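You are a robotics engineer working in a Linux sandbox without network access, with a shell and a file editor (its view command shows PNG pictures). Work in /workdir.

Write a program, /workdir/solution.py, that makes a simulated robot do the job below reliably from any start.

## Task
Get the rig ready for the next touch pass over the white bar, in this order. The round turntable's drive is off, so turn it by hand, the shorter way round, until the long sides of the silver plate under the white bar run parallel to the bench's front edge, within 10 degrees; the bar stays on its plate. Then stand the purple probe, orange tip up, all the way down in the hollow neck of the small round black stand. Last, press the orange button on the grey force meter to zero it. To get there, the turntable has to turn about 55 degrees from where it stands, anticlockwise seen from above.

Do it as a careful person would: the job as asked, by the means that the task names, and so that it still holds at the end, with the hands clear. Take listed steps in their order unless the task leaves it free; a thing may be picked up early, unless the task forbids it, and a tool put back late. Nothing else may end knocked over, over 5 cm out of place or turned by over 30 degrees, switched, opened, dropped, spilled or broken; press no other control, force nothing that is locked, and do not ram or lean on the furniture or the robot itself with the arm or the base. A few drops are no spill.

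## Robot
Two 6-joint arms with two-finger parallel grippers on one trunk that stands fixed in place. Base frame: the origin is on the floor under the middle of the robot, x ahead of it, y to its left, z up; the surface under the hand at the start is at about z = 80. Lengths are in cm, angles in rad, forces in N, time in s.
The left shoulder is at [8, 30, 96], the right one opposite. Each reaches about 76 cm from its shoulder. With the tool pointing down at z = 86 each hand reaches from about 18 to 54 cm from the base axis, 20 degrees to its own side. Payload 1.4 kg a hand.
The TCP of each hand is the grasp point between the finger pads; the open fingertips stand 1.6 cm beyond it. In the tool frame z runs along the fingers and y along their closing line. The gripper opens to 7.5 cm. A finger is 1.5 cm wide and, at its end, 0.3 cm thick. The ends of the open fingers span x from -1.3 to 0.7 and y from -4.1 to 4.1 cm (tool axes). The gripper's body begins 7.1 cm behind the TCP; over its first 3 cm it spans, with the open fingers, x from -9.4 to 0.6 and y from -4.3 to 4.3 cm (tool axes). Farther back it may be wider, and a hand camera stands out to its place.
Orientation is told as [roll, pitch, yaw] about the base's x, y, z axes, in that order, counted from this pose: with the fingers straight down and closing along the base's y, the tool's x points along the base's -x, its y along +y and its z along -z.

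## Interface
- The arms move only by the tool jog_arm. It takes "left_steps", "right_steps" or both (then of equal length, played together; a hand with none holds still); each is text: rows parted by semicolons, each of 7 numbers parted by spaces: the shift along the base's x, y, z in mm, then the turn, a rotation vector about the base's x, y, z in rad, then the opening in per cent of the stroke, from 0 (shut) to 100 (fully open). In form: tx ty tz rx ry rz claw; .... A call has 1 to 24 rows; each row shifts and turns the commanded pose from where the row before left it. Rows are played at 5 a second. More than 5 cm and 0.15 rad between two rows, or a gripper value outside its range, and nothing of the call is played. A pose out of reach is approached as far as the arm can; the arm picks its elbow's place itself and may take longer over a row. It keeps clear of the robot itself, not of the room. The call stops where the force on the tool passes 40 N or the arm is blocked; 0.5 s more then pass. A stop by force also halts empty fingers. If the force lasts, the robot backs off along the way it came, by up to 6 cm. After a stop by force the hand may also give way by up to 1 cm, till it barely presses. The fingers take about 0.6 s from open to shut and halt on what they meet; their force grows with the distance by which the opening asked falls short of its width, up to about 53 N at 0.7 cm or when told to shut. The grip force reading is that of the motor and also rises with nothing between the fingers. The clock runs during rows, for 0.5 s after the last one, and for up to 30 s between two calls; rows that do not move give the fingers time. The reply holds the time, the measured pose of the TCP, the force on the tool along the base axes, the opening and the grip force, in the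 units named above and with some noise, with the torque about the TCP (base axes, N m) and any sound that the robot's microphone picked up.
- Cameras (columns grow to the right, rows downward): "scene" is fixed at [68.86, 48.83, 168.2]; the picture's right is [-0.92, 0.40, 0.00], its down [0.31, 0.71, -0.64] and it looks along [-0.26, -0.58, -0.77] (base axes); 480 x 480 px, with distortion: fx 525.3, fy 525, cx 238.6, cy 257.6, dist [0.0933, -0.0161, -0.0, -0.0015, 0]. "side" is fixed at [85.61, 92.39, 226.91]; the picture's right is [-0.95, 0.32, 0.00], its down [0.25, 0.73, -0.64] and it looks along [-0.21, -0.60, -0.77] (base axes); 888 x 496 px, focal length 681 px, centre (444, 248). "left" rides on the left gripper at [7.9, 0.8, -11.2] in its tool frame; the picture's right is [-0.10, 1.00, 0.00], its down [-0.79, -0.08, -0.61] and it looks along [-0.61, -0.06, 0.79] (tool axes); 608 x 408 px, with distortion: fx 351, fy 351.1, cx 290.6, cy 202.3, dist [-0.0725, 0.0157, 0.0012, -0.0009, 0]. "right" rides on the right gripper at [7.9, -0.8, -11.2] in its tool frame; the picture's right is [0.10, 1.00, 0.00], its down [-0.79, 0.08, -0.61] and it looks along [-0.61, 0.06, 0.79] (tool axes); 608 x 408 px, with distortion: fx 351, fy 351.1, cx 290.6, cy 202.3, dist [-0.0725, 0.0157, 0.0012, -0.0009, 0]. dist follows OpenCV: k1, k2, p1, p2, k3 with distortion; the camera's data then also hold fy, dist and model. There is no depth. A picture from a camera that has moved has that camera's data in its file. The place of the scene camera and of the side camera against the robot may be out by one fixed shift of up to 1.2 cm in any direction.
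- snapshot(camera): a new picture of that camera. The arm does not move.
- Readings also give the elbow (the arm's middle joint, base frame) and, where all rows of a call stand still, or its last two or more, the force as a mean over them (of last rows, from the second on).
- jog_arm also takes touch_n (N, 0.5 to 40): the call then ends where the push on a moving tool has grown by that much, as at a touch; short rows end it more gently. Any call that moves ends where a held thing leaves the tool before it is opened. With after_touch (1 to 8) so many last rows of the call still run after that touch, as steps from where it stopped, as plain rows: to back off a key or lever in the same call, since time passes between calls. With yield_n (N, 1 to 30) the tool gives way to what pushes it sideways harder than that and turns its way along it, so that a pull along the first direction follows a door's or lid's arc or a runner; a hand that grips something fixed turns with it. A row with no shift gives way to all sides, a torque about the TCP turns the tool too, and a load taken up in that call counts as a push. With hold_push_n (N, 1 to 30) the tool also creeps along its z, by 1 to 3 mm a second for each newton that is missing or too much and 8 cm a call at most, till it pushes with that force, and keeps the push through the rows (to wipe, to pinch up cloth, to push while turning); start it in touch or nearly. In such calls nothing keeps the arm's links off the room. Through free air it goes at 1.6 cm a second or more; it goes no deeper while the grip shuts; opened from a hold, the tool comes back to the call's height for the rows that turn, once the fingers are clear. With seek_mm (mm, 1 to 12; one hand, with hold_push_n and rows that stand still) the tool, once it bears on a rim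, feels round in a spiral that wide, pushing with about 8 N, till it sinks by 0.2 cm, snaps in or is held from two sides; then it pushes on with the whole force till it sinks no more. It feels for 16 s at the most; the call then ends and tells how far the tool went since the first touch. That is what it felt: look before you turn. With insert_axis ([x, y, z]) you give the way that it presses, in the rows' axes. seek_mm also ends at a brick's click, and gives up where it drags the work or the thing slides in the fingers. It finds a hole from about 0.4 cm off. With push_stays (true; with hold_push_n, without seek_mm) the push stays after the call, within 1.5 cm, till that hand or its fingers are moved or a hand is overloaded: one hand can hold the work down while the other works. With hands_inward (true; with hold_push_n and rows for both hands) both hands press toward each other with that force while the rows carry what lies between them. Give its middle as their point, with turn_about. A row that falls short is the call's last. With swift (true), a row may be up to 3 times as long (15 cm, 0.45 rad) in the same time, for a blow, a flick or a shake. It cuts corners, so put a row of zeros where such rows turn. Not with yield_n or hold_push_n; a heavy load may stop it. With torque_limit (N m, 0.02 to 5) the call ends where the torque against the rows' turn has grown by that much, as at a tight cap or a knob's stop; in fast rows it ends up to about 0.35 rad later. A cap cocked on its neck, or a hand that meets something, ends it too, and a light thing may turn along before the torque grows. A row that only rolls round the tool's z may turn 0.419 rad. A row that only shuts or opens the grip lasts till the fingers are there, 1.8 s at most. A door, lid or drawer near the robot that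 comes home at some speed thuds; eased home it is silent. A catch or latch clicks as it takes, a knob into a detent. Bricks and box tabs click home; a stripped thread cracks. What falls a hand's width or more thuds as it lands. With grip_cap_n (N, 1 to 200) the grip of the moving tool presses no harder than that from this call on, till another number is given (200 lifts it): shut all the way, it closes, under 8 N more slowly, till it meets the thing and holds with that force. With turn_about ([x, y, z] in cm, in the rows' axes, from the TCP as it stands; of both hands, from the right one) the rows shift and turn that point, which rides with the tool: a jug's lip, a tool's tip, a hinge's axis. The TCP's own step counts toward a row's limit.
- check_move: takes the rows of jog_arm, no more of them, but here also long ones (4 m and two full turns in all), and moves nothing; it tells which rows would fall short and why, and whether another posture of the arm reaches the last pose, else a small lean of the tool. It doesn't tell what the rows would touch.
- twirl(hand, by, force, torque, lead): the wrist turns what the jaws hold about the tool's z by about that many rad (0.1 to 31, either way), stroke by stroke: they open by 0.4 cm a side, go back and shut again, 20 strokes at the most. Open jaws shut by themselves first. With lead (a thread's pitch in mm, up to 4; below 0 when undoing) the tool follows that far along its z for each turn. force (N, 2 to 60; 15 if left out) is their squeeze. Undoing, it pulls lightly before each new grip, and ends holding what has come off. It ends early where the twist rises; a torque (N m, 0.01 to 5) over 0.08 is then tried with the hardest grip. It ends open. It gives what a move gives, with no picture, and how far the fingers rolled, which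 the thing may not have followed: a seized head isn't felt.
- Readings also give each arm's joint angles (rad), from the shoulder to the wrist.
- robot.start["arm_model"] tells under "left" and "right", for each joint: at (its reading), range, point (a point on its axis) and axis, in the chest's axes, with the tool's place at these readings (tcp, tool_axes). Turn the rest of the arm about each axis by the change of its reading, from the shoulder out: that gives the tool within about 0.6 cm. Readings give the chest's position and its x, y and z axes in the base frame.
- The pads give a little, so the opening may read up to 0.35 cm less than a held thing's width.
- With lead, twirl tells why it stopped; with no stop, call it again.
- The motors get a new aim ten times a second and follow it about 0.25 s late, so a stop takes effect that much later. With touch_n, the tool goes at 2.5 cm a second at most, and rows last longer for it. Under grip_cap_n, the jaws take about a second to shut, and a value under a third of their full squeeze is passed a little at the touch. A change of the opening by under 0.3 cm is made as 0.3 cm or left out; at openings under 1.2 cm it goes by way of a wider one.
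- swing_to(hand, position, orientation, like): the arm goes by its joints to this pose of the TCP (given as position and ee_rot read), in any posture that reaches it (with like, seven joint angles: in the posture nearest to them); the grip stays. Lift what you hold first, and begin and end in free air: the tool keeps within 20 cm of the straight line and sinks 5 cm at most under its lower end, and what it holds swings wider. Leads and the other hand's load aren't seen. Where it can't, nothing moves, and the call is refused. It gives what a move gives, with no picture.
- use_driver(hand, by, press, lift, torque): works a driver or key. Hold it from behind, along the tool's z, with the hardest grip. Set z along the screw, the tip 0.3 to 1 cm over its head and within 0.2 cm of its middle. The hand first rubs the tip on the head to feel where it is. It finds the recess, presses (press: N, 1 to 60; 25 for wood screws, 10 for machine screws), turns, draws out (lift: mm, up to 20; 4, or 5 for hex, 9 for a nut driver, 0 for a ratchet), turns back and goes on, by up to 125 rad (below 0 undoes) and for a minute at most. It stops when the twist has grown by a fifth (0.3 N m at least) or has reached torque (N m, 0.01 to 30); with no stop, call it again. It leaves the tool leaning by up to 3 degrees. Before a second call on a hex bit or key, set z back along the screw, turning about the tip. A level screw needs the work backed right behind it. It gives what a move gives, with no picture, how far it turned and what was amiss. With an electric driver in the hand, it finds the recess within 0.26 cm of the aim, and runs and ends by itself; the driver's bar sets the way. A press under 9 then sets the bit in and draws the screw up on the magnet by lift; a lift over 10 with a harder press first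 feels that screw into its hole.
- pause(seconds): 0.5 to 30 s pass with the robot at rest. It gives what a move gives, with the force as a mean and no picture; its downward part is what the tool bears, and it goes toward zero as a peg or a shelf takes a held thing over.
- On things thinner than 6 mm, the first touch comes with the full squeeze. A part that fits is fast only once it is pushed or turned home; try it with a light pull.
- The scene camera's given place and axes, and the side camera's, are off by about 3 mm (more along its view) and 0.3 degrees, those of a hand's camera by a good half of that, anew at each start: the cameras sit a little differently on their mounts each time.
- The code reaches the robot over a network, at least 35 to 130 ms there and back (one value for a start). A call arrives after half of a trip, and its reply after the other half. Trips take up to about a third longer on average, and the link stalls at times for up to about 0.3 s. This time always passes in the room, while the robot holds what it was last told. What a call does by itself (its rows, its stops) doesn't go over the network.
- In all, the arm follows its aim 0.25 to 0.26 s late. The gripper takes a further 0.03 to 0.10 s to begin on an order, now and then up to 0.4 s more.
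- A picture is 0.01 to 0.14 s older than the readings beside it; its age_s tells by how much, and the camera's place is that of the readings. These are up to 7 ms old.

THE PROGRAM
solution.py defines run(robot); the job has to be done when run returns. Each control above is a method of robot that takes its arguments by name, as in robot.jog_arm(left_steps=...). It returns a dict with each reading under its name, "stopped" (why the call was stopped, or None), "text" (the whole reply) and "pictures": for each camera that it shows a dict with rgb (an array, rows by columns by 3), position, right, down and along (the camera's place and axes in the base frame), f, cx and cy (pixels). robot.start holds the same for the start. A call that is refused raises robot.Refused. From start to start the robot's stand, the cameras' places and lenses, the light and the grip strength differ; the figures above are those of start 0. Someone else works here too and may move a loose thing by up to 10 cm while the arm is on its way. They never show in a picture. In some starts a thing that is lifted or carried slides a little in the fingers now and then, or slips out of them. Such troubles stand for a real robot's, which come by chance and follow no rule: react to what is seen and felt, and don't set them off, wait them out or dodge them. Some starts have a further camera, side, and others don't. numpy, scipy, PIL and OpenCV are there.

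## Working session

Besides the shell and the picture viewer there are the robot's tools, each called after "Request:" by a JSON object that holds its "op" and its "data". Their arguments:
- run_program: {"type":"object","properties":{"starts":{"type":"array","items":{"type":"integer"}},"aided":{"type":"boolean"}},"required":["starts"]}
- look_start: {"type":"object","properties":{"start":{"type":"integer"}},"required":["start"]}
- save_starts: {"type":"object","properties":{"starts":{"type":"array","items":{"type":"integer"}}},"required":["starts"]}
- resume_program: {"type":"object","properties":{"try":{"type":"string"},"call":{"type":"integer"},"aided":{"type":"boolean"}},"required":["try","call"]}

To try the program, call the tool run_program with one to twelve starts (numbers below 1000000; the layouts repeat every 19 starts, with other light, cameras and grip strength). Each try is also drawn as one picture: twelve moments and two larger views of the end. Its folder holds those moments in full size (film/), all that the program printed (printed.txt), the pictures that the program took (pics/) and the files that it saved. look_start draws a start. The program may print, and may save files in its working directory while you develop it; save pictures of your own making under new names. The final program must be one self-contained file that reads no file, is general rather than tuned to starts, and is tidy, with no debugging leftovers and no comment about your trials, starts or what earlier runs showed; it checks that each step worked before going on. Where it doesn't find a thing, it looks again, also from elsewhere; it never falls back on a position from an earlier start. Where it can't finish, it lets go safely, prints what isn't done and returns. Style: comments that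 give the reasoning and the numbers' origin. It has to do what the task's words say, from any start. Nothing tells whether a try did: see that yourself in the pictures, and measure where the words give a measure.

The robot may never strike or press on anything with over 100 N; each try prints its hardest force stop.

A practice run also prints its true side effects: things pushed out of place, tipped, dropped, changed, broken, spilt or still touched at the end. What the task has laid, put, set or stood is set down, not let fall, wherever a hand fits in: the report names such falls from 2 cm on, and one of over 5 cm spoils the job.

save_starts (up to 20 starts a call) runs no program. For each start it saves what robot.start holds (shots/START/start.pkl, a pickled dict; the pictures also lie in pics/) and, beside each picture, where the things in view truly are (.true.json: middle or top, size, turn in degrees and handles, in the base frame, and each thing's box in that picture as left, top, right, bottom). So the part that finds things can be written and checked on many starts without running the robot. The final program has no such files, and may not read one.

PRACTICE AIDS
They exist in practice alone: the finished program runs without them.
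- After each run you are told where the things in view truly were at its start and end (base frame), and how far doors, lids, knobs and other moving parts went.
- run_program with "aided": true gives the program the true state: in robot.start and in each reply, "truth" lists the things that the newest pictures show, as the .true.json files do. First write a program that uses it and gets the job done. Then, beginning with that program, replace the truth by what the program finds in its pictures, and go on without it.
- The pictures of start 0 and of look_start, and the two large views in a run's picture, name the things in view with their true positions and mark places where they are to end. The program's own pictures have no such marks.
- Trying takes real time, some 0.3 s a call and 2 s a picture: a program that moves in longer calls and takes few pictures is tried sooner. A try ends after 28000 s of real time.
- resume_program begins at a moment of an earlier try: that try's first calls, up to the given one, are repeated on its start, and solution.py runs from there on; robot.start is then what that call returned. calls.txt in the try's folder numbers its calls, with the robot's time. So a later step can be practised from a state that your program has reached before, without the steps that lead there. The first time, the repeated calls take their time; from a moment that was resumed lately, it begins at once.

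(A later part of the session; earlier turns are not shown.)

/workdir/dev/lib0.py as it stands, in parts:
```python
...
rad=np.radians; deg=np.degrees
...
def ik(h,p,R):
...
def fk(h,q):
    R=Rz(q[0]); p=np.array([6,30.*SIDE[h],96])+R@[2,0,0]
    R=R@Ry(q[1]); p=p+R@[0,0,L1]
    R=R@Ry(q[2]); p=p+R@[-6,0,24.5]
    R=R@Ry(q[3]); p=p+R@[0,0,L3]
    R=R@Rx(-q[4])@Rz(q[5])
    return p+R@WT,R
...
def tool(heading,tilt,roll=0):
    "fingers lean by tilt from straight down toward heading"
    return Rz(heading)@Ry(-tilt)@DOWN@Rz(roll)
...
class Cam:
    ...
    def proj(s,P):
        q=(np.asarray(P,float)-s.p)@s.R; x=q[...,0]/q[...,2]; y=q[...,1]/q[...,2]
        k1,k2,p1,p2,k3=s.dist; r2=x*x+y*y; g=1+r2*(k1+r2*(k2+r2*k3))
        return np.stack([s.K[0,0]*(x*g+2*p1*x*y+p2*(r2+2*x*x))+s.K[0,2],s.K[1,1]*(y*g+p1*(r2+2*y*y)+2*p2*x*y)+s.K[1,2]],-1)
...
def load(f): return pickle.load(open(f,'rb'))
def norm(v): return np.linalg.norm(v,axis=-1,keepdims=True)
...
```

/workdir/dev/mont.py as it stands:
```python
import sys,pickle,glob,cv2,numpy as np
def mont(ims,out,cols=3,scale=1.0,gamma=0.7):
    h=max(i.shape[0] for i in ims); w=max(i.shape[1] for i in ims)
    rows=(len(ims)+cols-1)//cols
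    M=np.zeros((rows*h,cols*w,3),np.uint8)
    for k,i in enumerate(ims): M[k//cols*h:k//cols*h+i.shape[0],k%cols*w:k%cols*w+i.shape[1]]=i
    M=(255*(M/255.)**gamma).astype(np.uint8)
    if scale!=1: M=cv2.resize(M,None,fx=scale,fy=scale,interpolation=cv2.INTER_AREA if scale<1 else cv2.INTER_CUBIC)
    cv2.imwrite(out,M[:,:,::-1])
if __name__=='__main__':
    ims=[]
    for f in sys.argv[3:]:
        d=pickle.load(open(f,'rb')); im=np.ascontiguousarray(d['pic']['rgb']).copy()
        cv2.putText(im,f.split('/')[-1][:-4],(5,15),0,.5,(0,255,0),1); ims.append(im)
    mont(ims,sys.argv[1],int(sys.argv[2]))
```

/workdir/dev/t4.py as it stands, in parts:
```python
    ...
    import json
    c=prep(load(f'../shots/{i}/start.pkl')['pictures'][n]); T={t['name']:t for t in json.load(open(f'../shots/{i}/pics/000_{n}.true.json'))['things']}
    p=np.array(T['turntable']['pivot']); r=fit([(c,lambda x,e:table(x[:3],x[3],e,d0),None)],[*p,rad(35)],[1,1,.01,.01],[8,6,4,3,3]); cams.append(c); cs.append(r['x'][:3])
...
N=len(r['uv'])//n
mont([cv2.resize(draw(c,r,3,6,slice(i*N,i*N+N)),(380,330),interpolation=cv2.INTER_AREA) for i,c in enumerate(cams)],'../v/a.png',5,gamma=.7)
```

View /workdir/v/m.png

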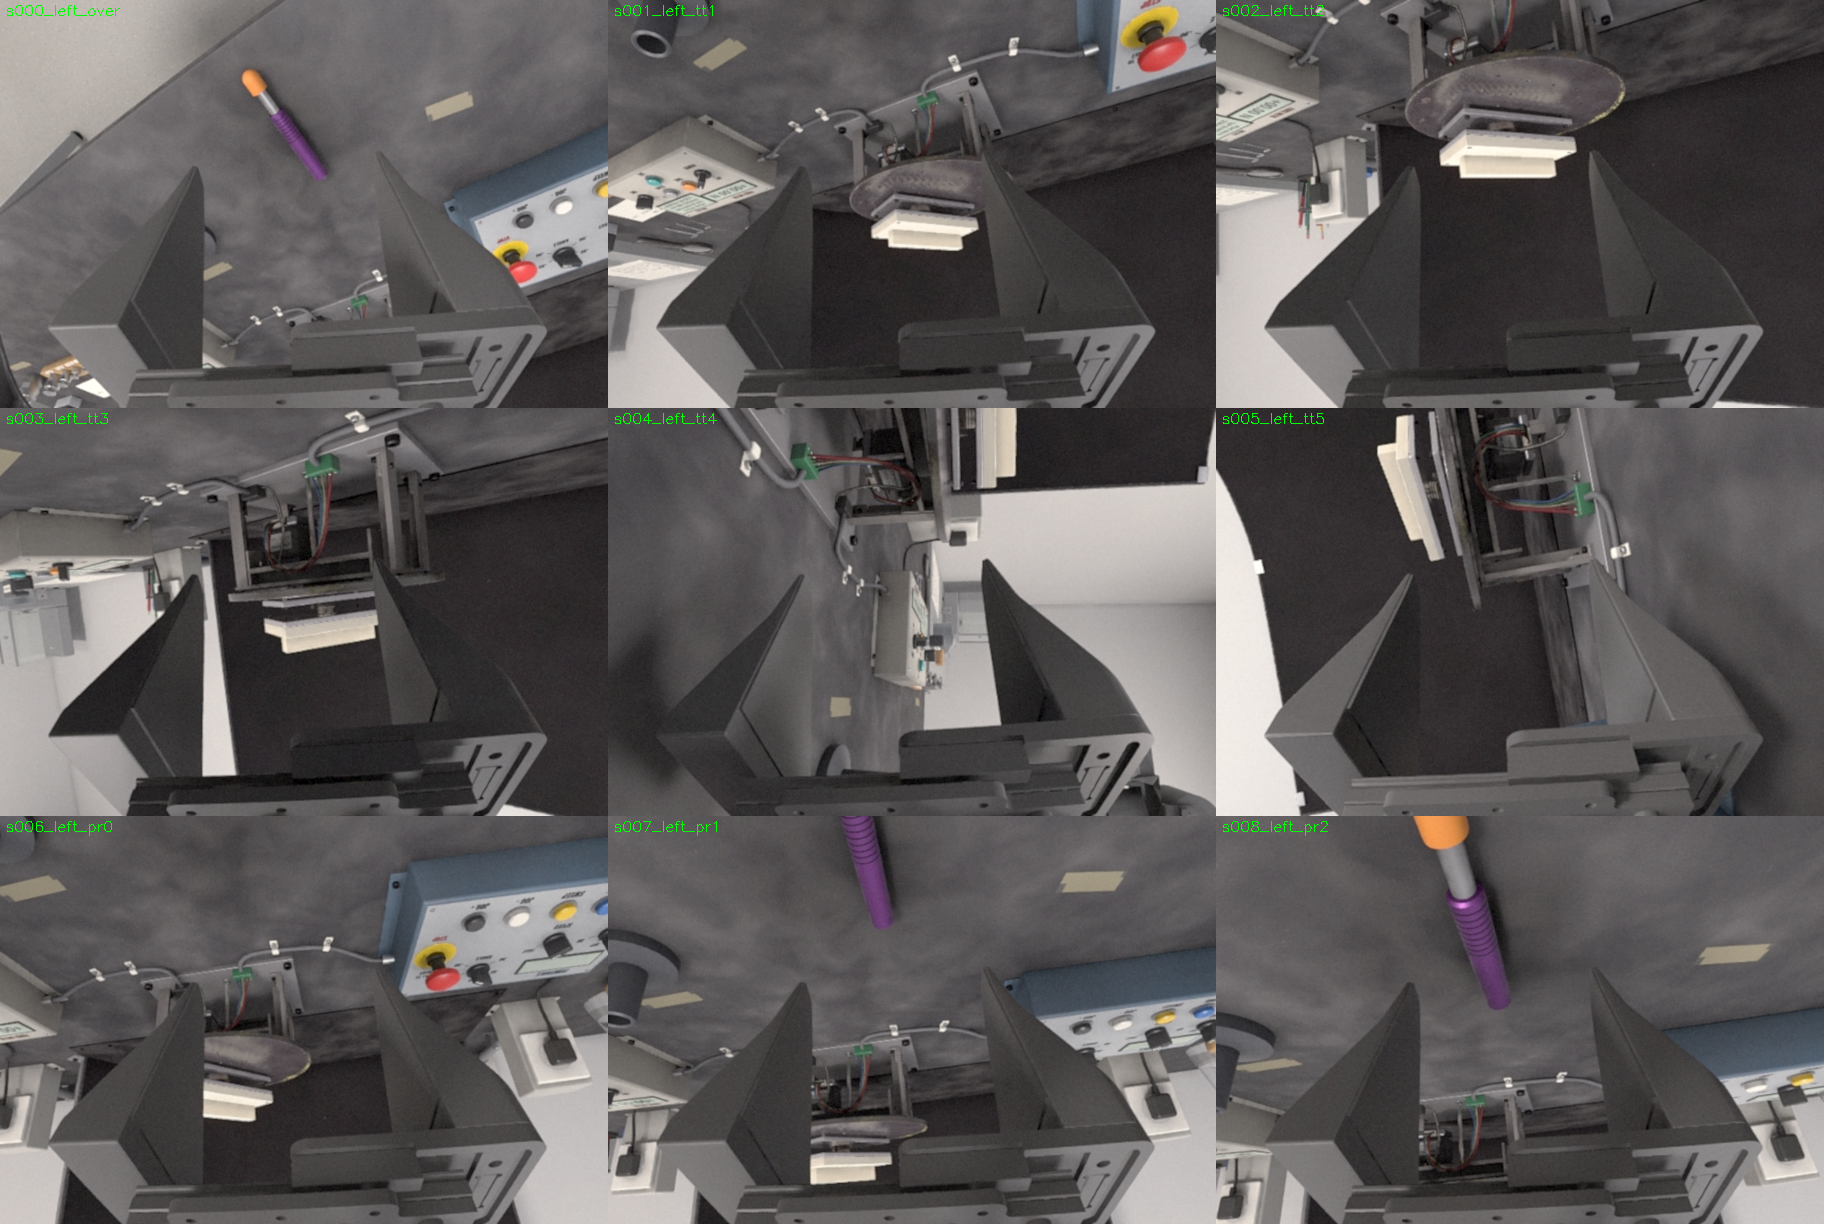

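```bash
cd /workdir/dev && cat > t5.py <<'E'
from lib0 import *
from mont import mont
import json
ims=[]
for i in range(19):
    c=Cam(load(f'../shots/{i}/start.pkl')['pictures']['scene']); T={t['name']:t for t in json.load(open(f'../shots/{i}/pics/000_scene.true.json'))['things']}
    p=np.array(T['turntable']['pivot']); u=c.proj(p+2*Z); k=np.linalg.norm(p-c.p)/c.K[0,0]*26/300
    M=np.array([[k,0,u[0]-150*k],[0,k,u[1]-150*k]])
    im=cv2.warpAffine(c.rgb,M,(300,300),flags=cv2.WARP_INVERSE_MAP|cv2.INTER_CUBIC)
    cv2.putText(im,str(i),(5,15),0,.5,(0,255,0),1); ims.append(im); print(i,p,c.p,T['turntable']['now'])
mont(ims,'../v/a.png',5,gamma=.8)
E
python t5.py
```

```text
0 [80.  0. 91.] [ 68.86  48.83 168.2 ] 35.0
1 [75. 10. 91.] [  68.74 -114.55  202.75] 35.0
2 [80.  5. 91.] [ 76.44  56.26 154.73] 35.0
3 [75.  5. 91.] [ 72.96  45.6  163.34] 35.0
4 [80.  0. 91.] [ 88.12  57.78 150.21] 35.0
5 [75. 10. 91.] [ 22.19 -40.81 166.18] 35.0
6 [80.  5. 91.] [ 71.76  50.72 161.88] 35.0
7 [75.  5. 91.] [ 35.59 -53.3  162.95] 35.0
8 [80.  0. 91.] [ 68.42  50.89 166.79] 35.0
9 [75. 10. 91.] [ 91.85  -6.25 165.91] 35.0
10 [80.  5. 91.] [ 92.11  53.63 146.38] 35.0
11 [75.  5. 91.] [ 81.24  53.22 151.98] 35.0
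12 [80.  5. 91.] [ 86.33  54.84 149.93] 35.0
13 [75.  5. 91.] [ -5.62 170.96 206.02] 35.0
14 [75.  5. 91.] [ 83.57  52.39 151.31] 35.0
15 [75.  5. 91.] [ 93.15  50.08 144.45] 35.0
16 [75.  5. 91.] [ 24.33 110.63 210.92] 35.0
17 [75.  5. 91.] [ 32.32 -52.91 162.68] 35.0
18 [75.  5. 91.] [ 88.85  56.91 140.94] 35.0
```

View /workdir/v/a.png

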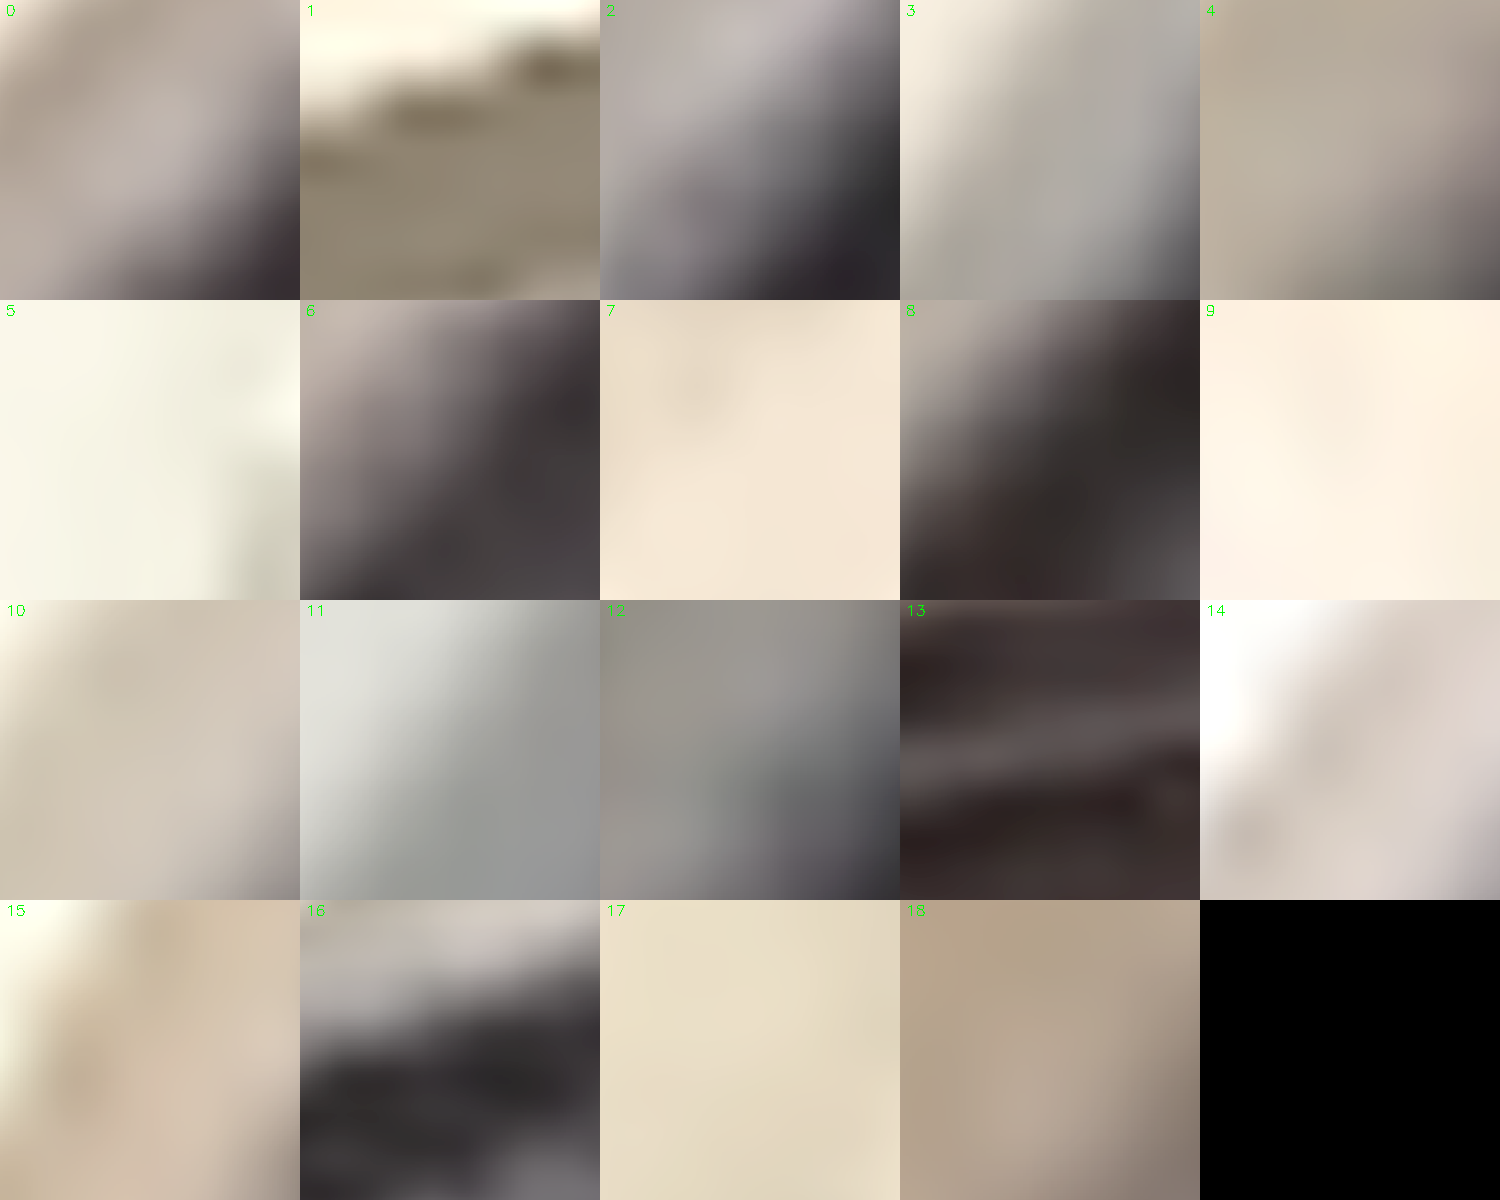

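```bash
cd /workdir/dev && sed -i 's#k=np.linalg.norm(p-c.p)/c.K\[0,0\]\*26/300#k=c.K[0,0]/np.linalg.norm(p-c.p)*26/300#' t5.py && python t5.py >/dev/null
```

```text
(no output)
```

View /workdir/v/a.png

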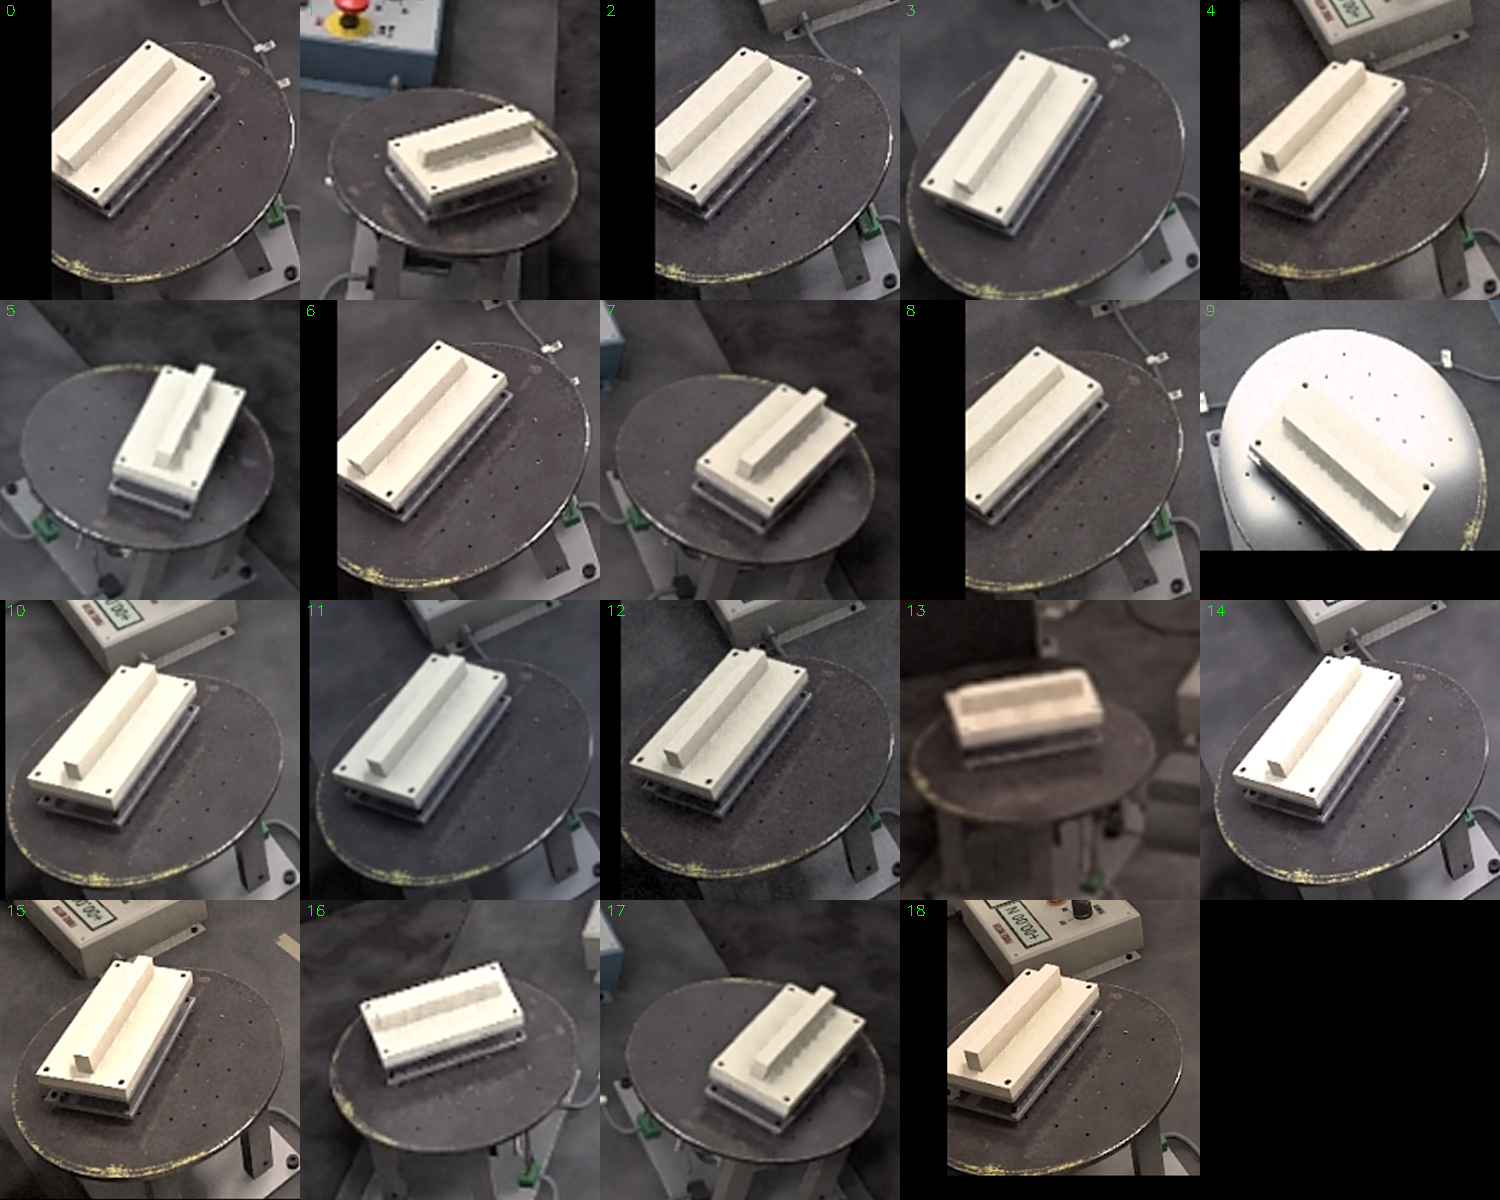

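```bash
cd /workdir/dev && head -24 ../runs/007_start0/printed.txt; cat > t6.py <<'E'
from lib0 import *
def jac(h,q,pt):
    p,R=fk(h,q); J=[]
    for e in np.eye(6)*1e-5:
        p2,R2=fk(h,q+e); J.append((p2+R2@pt-p-R@pt)/100/1e-5)
    return np.array(J).T
tip=np.array([.65,0,1.6])
for K in ([80,80,80,10,10,10],[80,80,80,40,10,10],[80,80,80,20,20,20]):
  for h,p,R in (('left',[72.5,6.5,93],tool(rad(-22),rad(72))),('right',[66,-31,87],tool(0,rad(45))),('right',[43,10,82],tool(0,rad(35)))):
    q=ik(h,np.array(p,float),R); J=jac(h,q,tip); C=J@np.diag(1/np.array(K,float))@J.T*100
    print(K,h,'cm/N for a downward push',C@-Z,'free slide dir', np.linalg.inv(C)[2,2])
E
python t6.py; tail -9 ../runs/009_start0/printed.txt
```

```text
above 9.3 [72.73, 6.52, 94.92] [-0.005, -1.253, -0.382] F [-5.2, 1.6, 0.5] T [0.02, 0.09, 0.08] w 0.0 36.9 None
dn [72.86, 6.49, 94.5] [2.8, -1.5, 1.9] 35.0
dn [72.99, 6.5, 93.98] [-2.7, 0.6, 2.7] 34.5
dn [73.19, 6.49, 93.9] [4.4, -1.5, 3.6] 33.6
dn [73.47, 6.55, 93.8] [-6.1, 1.7, 4.1] 31.5
dn [73.78, 6.54, 93.76] [-3.3, 1.6, 4.9] 28.9
dn [74.07, 6.44, 93.67] [-8.1, 3.2, 5.6] 26.5
dn [74.38, 6.57, 93.64] [-0.9, 0.3, 7.0] 23.9
arc [74.3, 6.41, 93.69] [7.0, -0.1, 4.1] 23.1
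arc [73.88, 5.96, 93.69] [6.2, 1.2, 4.3] 26.6
arc [73.52, 5.11, 93.66] [5.9, 1.4, 4.7] 29.1
arc [72.87, 3.48, 93.64] [-10.5, 6.5, 6.2] 35.7
arc [72.5, 1.37, 93.66] [-8.4, 4.8, 5.6] 45.0
arc [72.54, -0.68, 93.69] [-9.4, 5.9, 4.8] 58.4
up [70.75, -1.11, 94.3] [-1.2, 0.4, -2.8] 58.2
STOP stopped in row 5 (right hand): the held thing left the tool; the commanded pose is now the measured one
STOP stopped in row 1 (right hand): the held thing left the tool; the commanded pose is now the measured one
al [51.39  8.71 80.8 ] 90 z 92.95 [-2.2, -1.4, 0.1] [50.0, -10.0, 82.7] 0
Traceback (most recent call last):
  File "solution.py", line 120, in run
[80, 80, 80, 10, 10, 10] left cm/N for a downward push [-0.41  0.14 -1.41] free slide dir 2.013210486981652
[80, 80, 80, 10, 10, 10] right cm/N for a downward push [-0.53  0.01 -0.83] free slide dir 2.857981546127671
[80, 80, 80, 10, 10, 10] right cm/N for a downward push [-0.3  -0.25 -0.53] free slide dir 3.082142709384394
[80, 80, 80, 40, 10, 10] left cm/N for a downward push [-0.2   0.07 -1.02] free slide dir 2.1445995132805526
[80, 80, 80, 40, 10, 10] right cm/N for a downward push [-0.29  0.   -0.67] free slide dir 3.341156827038645
[80, 80, 80, 40, 10, 10] right cm/N for a downward push [-0.22 -0.15 -0.5 ] free slide dir 3.7758622040753393
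[80, 80, 80, 20, 20, 20] left cm/N for a downward push [-0.27  0.1  -1.15] free slide dir 2.073582168871809
[80, 80, 80, 20, 20, 20] right cm/N for a downward push [-0.37  0.01 -0.73] free slide dir 3.0529526885739107
[80, 80, 80, 20, 20, 20] right cm/N for a downward push [-0.22 -0.21 -0.5 ] free slide dir 3.431483985319909
open [ 53.59 -10.96  84.69] 52 z 87.91 [-2.0, -2.6, 1.3] 3.36 [50.0, -10.0, 82.7] 0
back [42.7 -3.  80.1] 1 z 89.7 [-2.8, -6.0, 1.9] 3.36 [50.0, -10.0, 82.7] 0
[66.7, -31.31, 88.78] [0.3, -0.3, 2.9] -0.0 []
[66.7, -31.32, 88.09] [-2.2, -0.2, 1.1] -0.0 []
[66.79, -31.34, 87.55] [0.8, 0.1, 2.3] 0.04 []
[66.96, -31.26, 87.31] [2.4, 0.1, 2.8] 0.25 ['heard']
[67.1, -31.36, 87.14] [0.0, -0.1, 4.2] 0.35 []
[67.35, -31.3, 87.06] [-0.3, -0.6, 7.9] 0.4 []
[67.63, -31.4, 87.03] [2.0, -0.5, 7.8] 0.4 []
```

```bash
cd /workdir/dev && python - <<'E'
from lib0 import *
from mont import mont
import glob
a=load(glob.glob('../runs/004_start0/s002*')[0])['pic']['rgb'][30:200,170:430]
b=load(glob.glob('../runs/004_start0/s003*')[0])['pic']['rgb'][100:270,200:460]
print(glob.glob('../runs/007_start0/s*'))
c=load(glob.glob('../runs/007_start0/s000*')[0])['pic']['rgb']
d=load(glob.glob('../runs/004_start0/s014*')[0])['pic']['rgb']
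mont([cv2.resize(i,None,fx=3,fy=3,interpolation=cv2.INTER_CUBIC) for i in (a,b)]+[cv2.resize(i,None,fx=1.25,fy=1.25) for i in (c,d)],'../v/a.png',2,gamma=.8)
E
```

```text
['../runs/007_start0/s004_scene_turned.pkl', '../runs/007_start0/s003_left_dragged.pkl', '../runs/007_start0/s001_scene_touch.pkl', '../runs/007_start0/solution.py', '../runs/007_start0/s002_left_touch.pkl', '../runs/007_start0/s005_right_over.pkl', '../runs/007_start0/s000_left_above.pkl']
```

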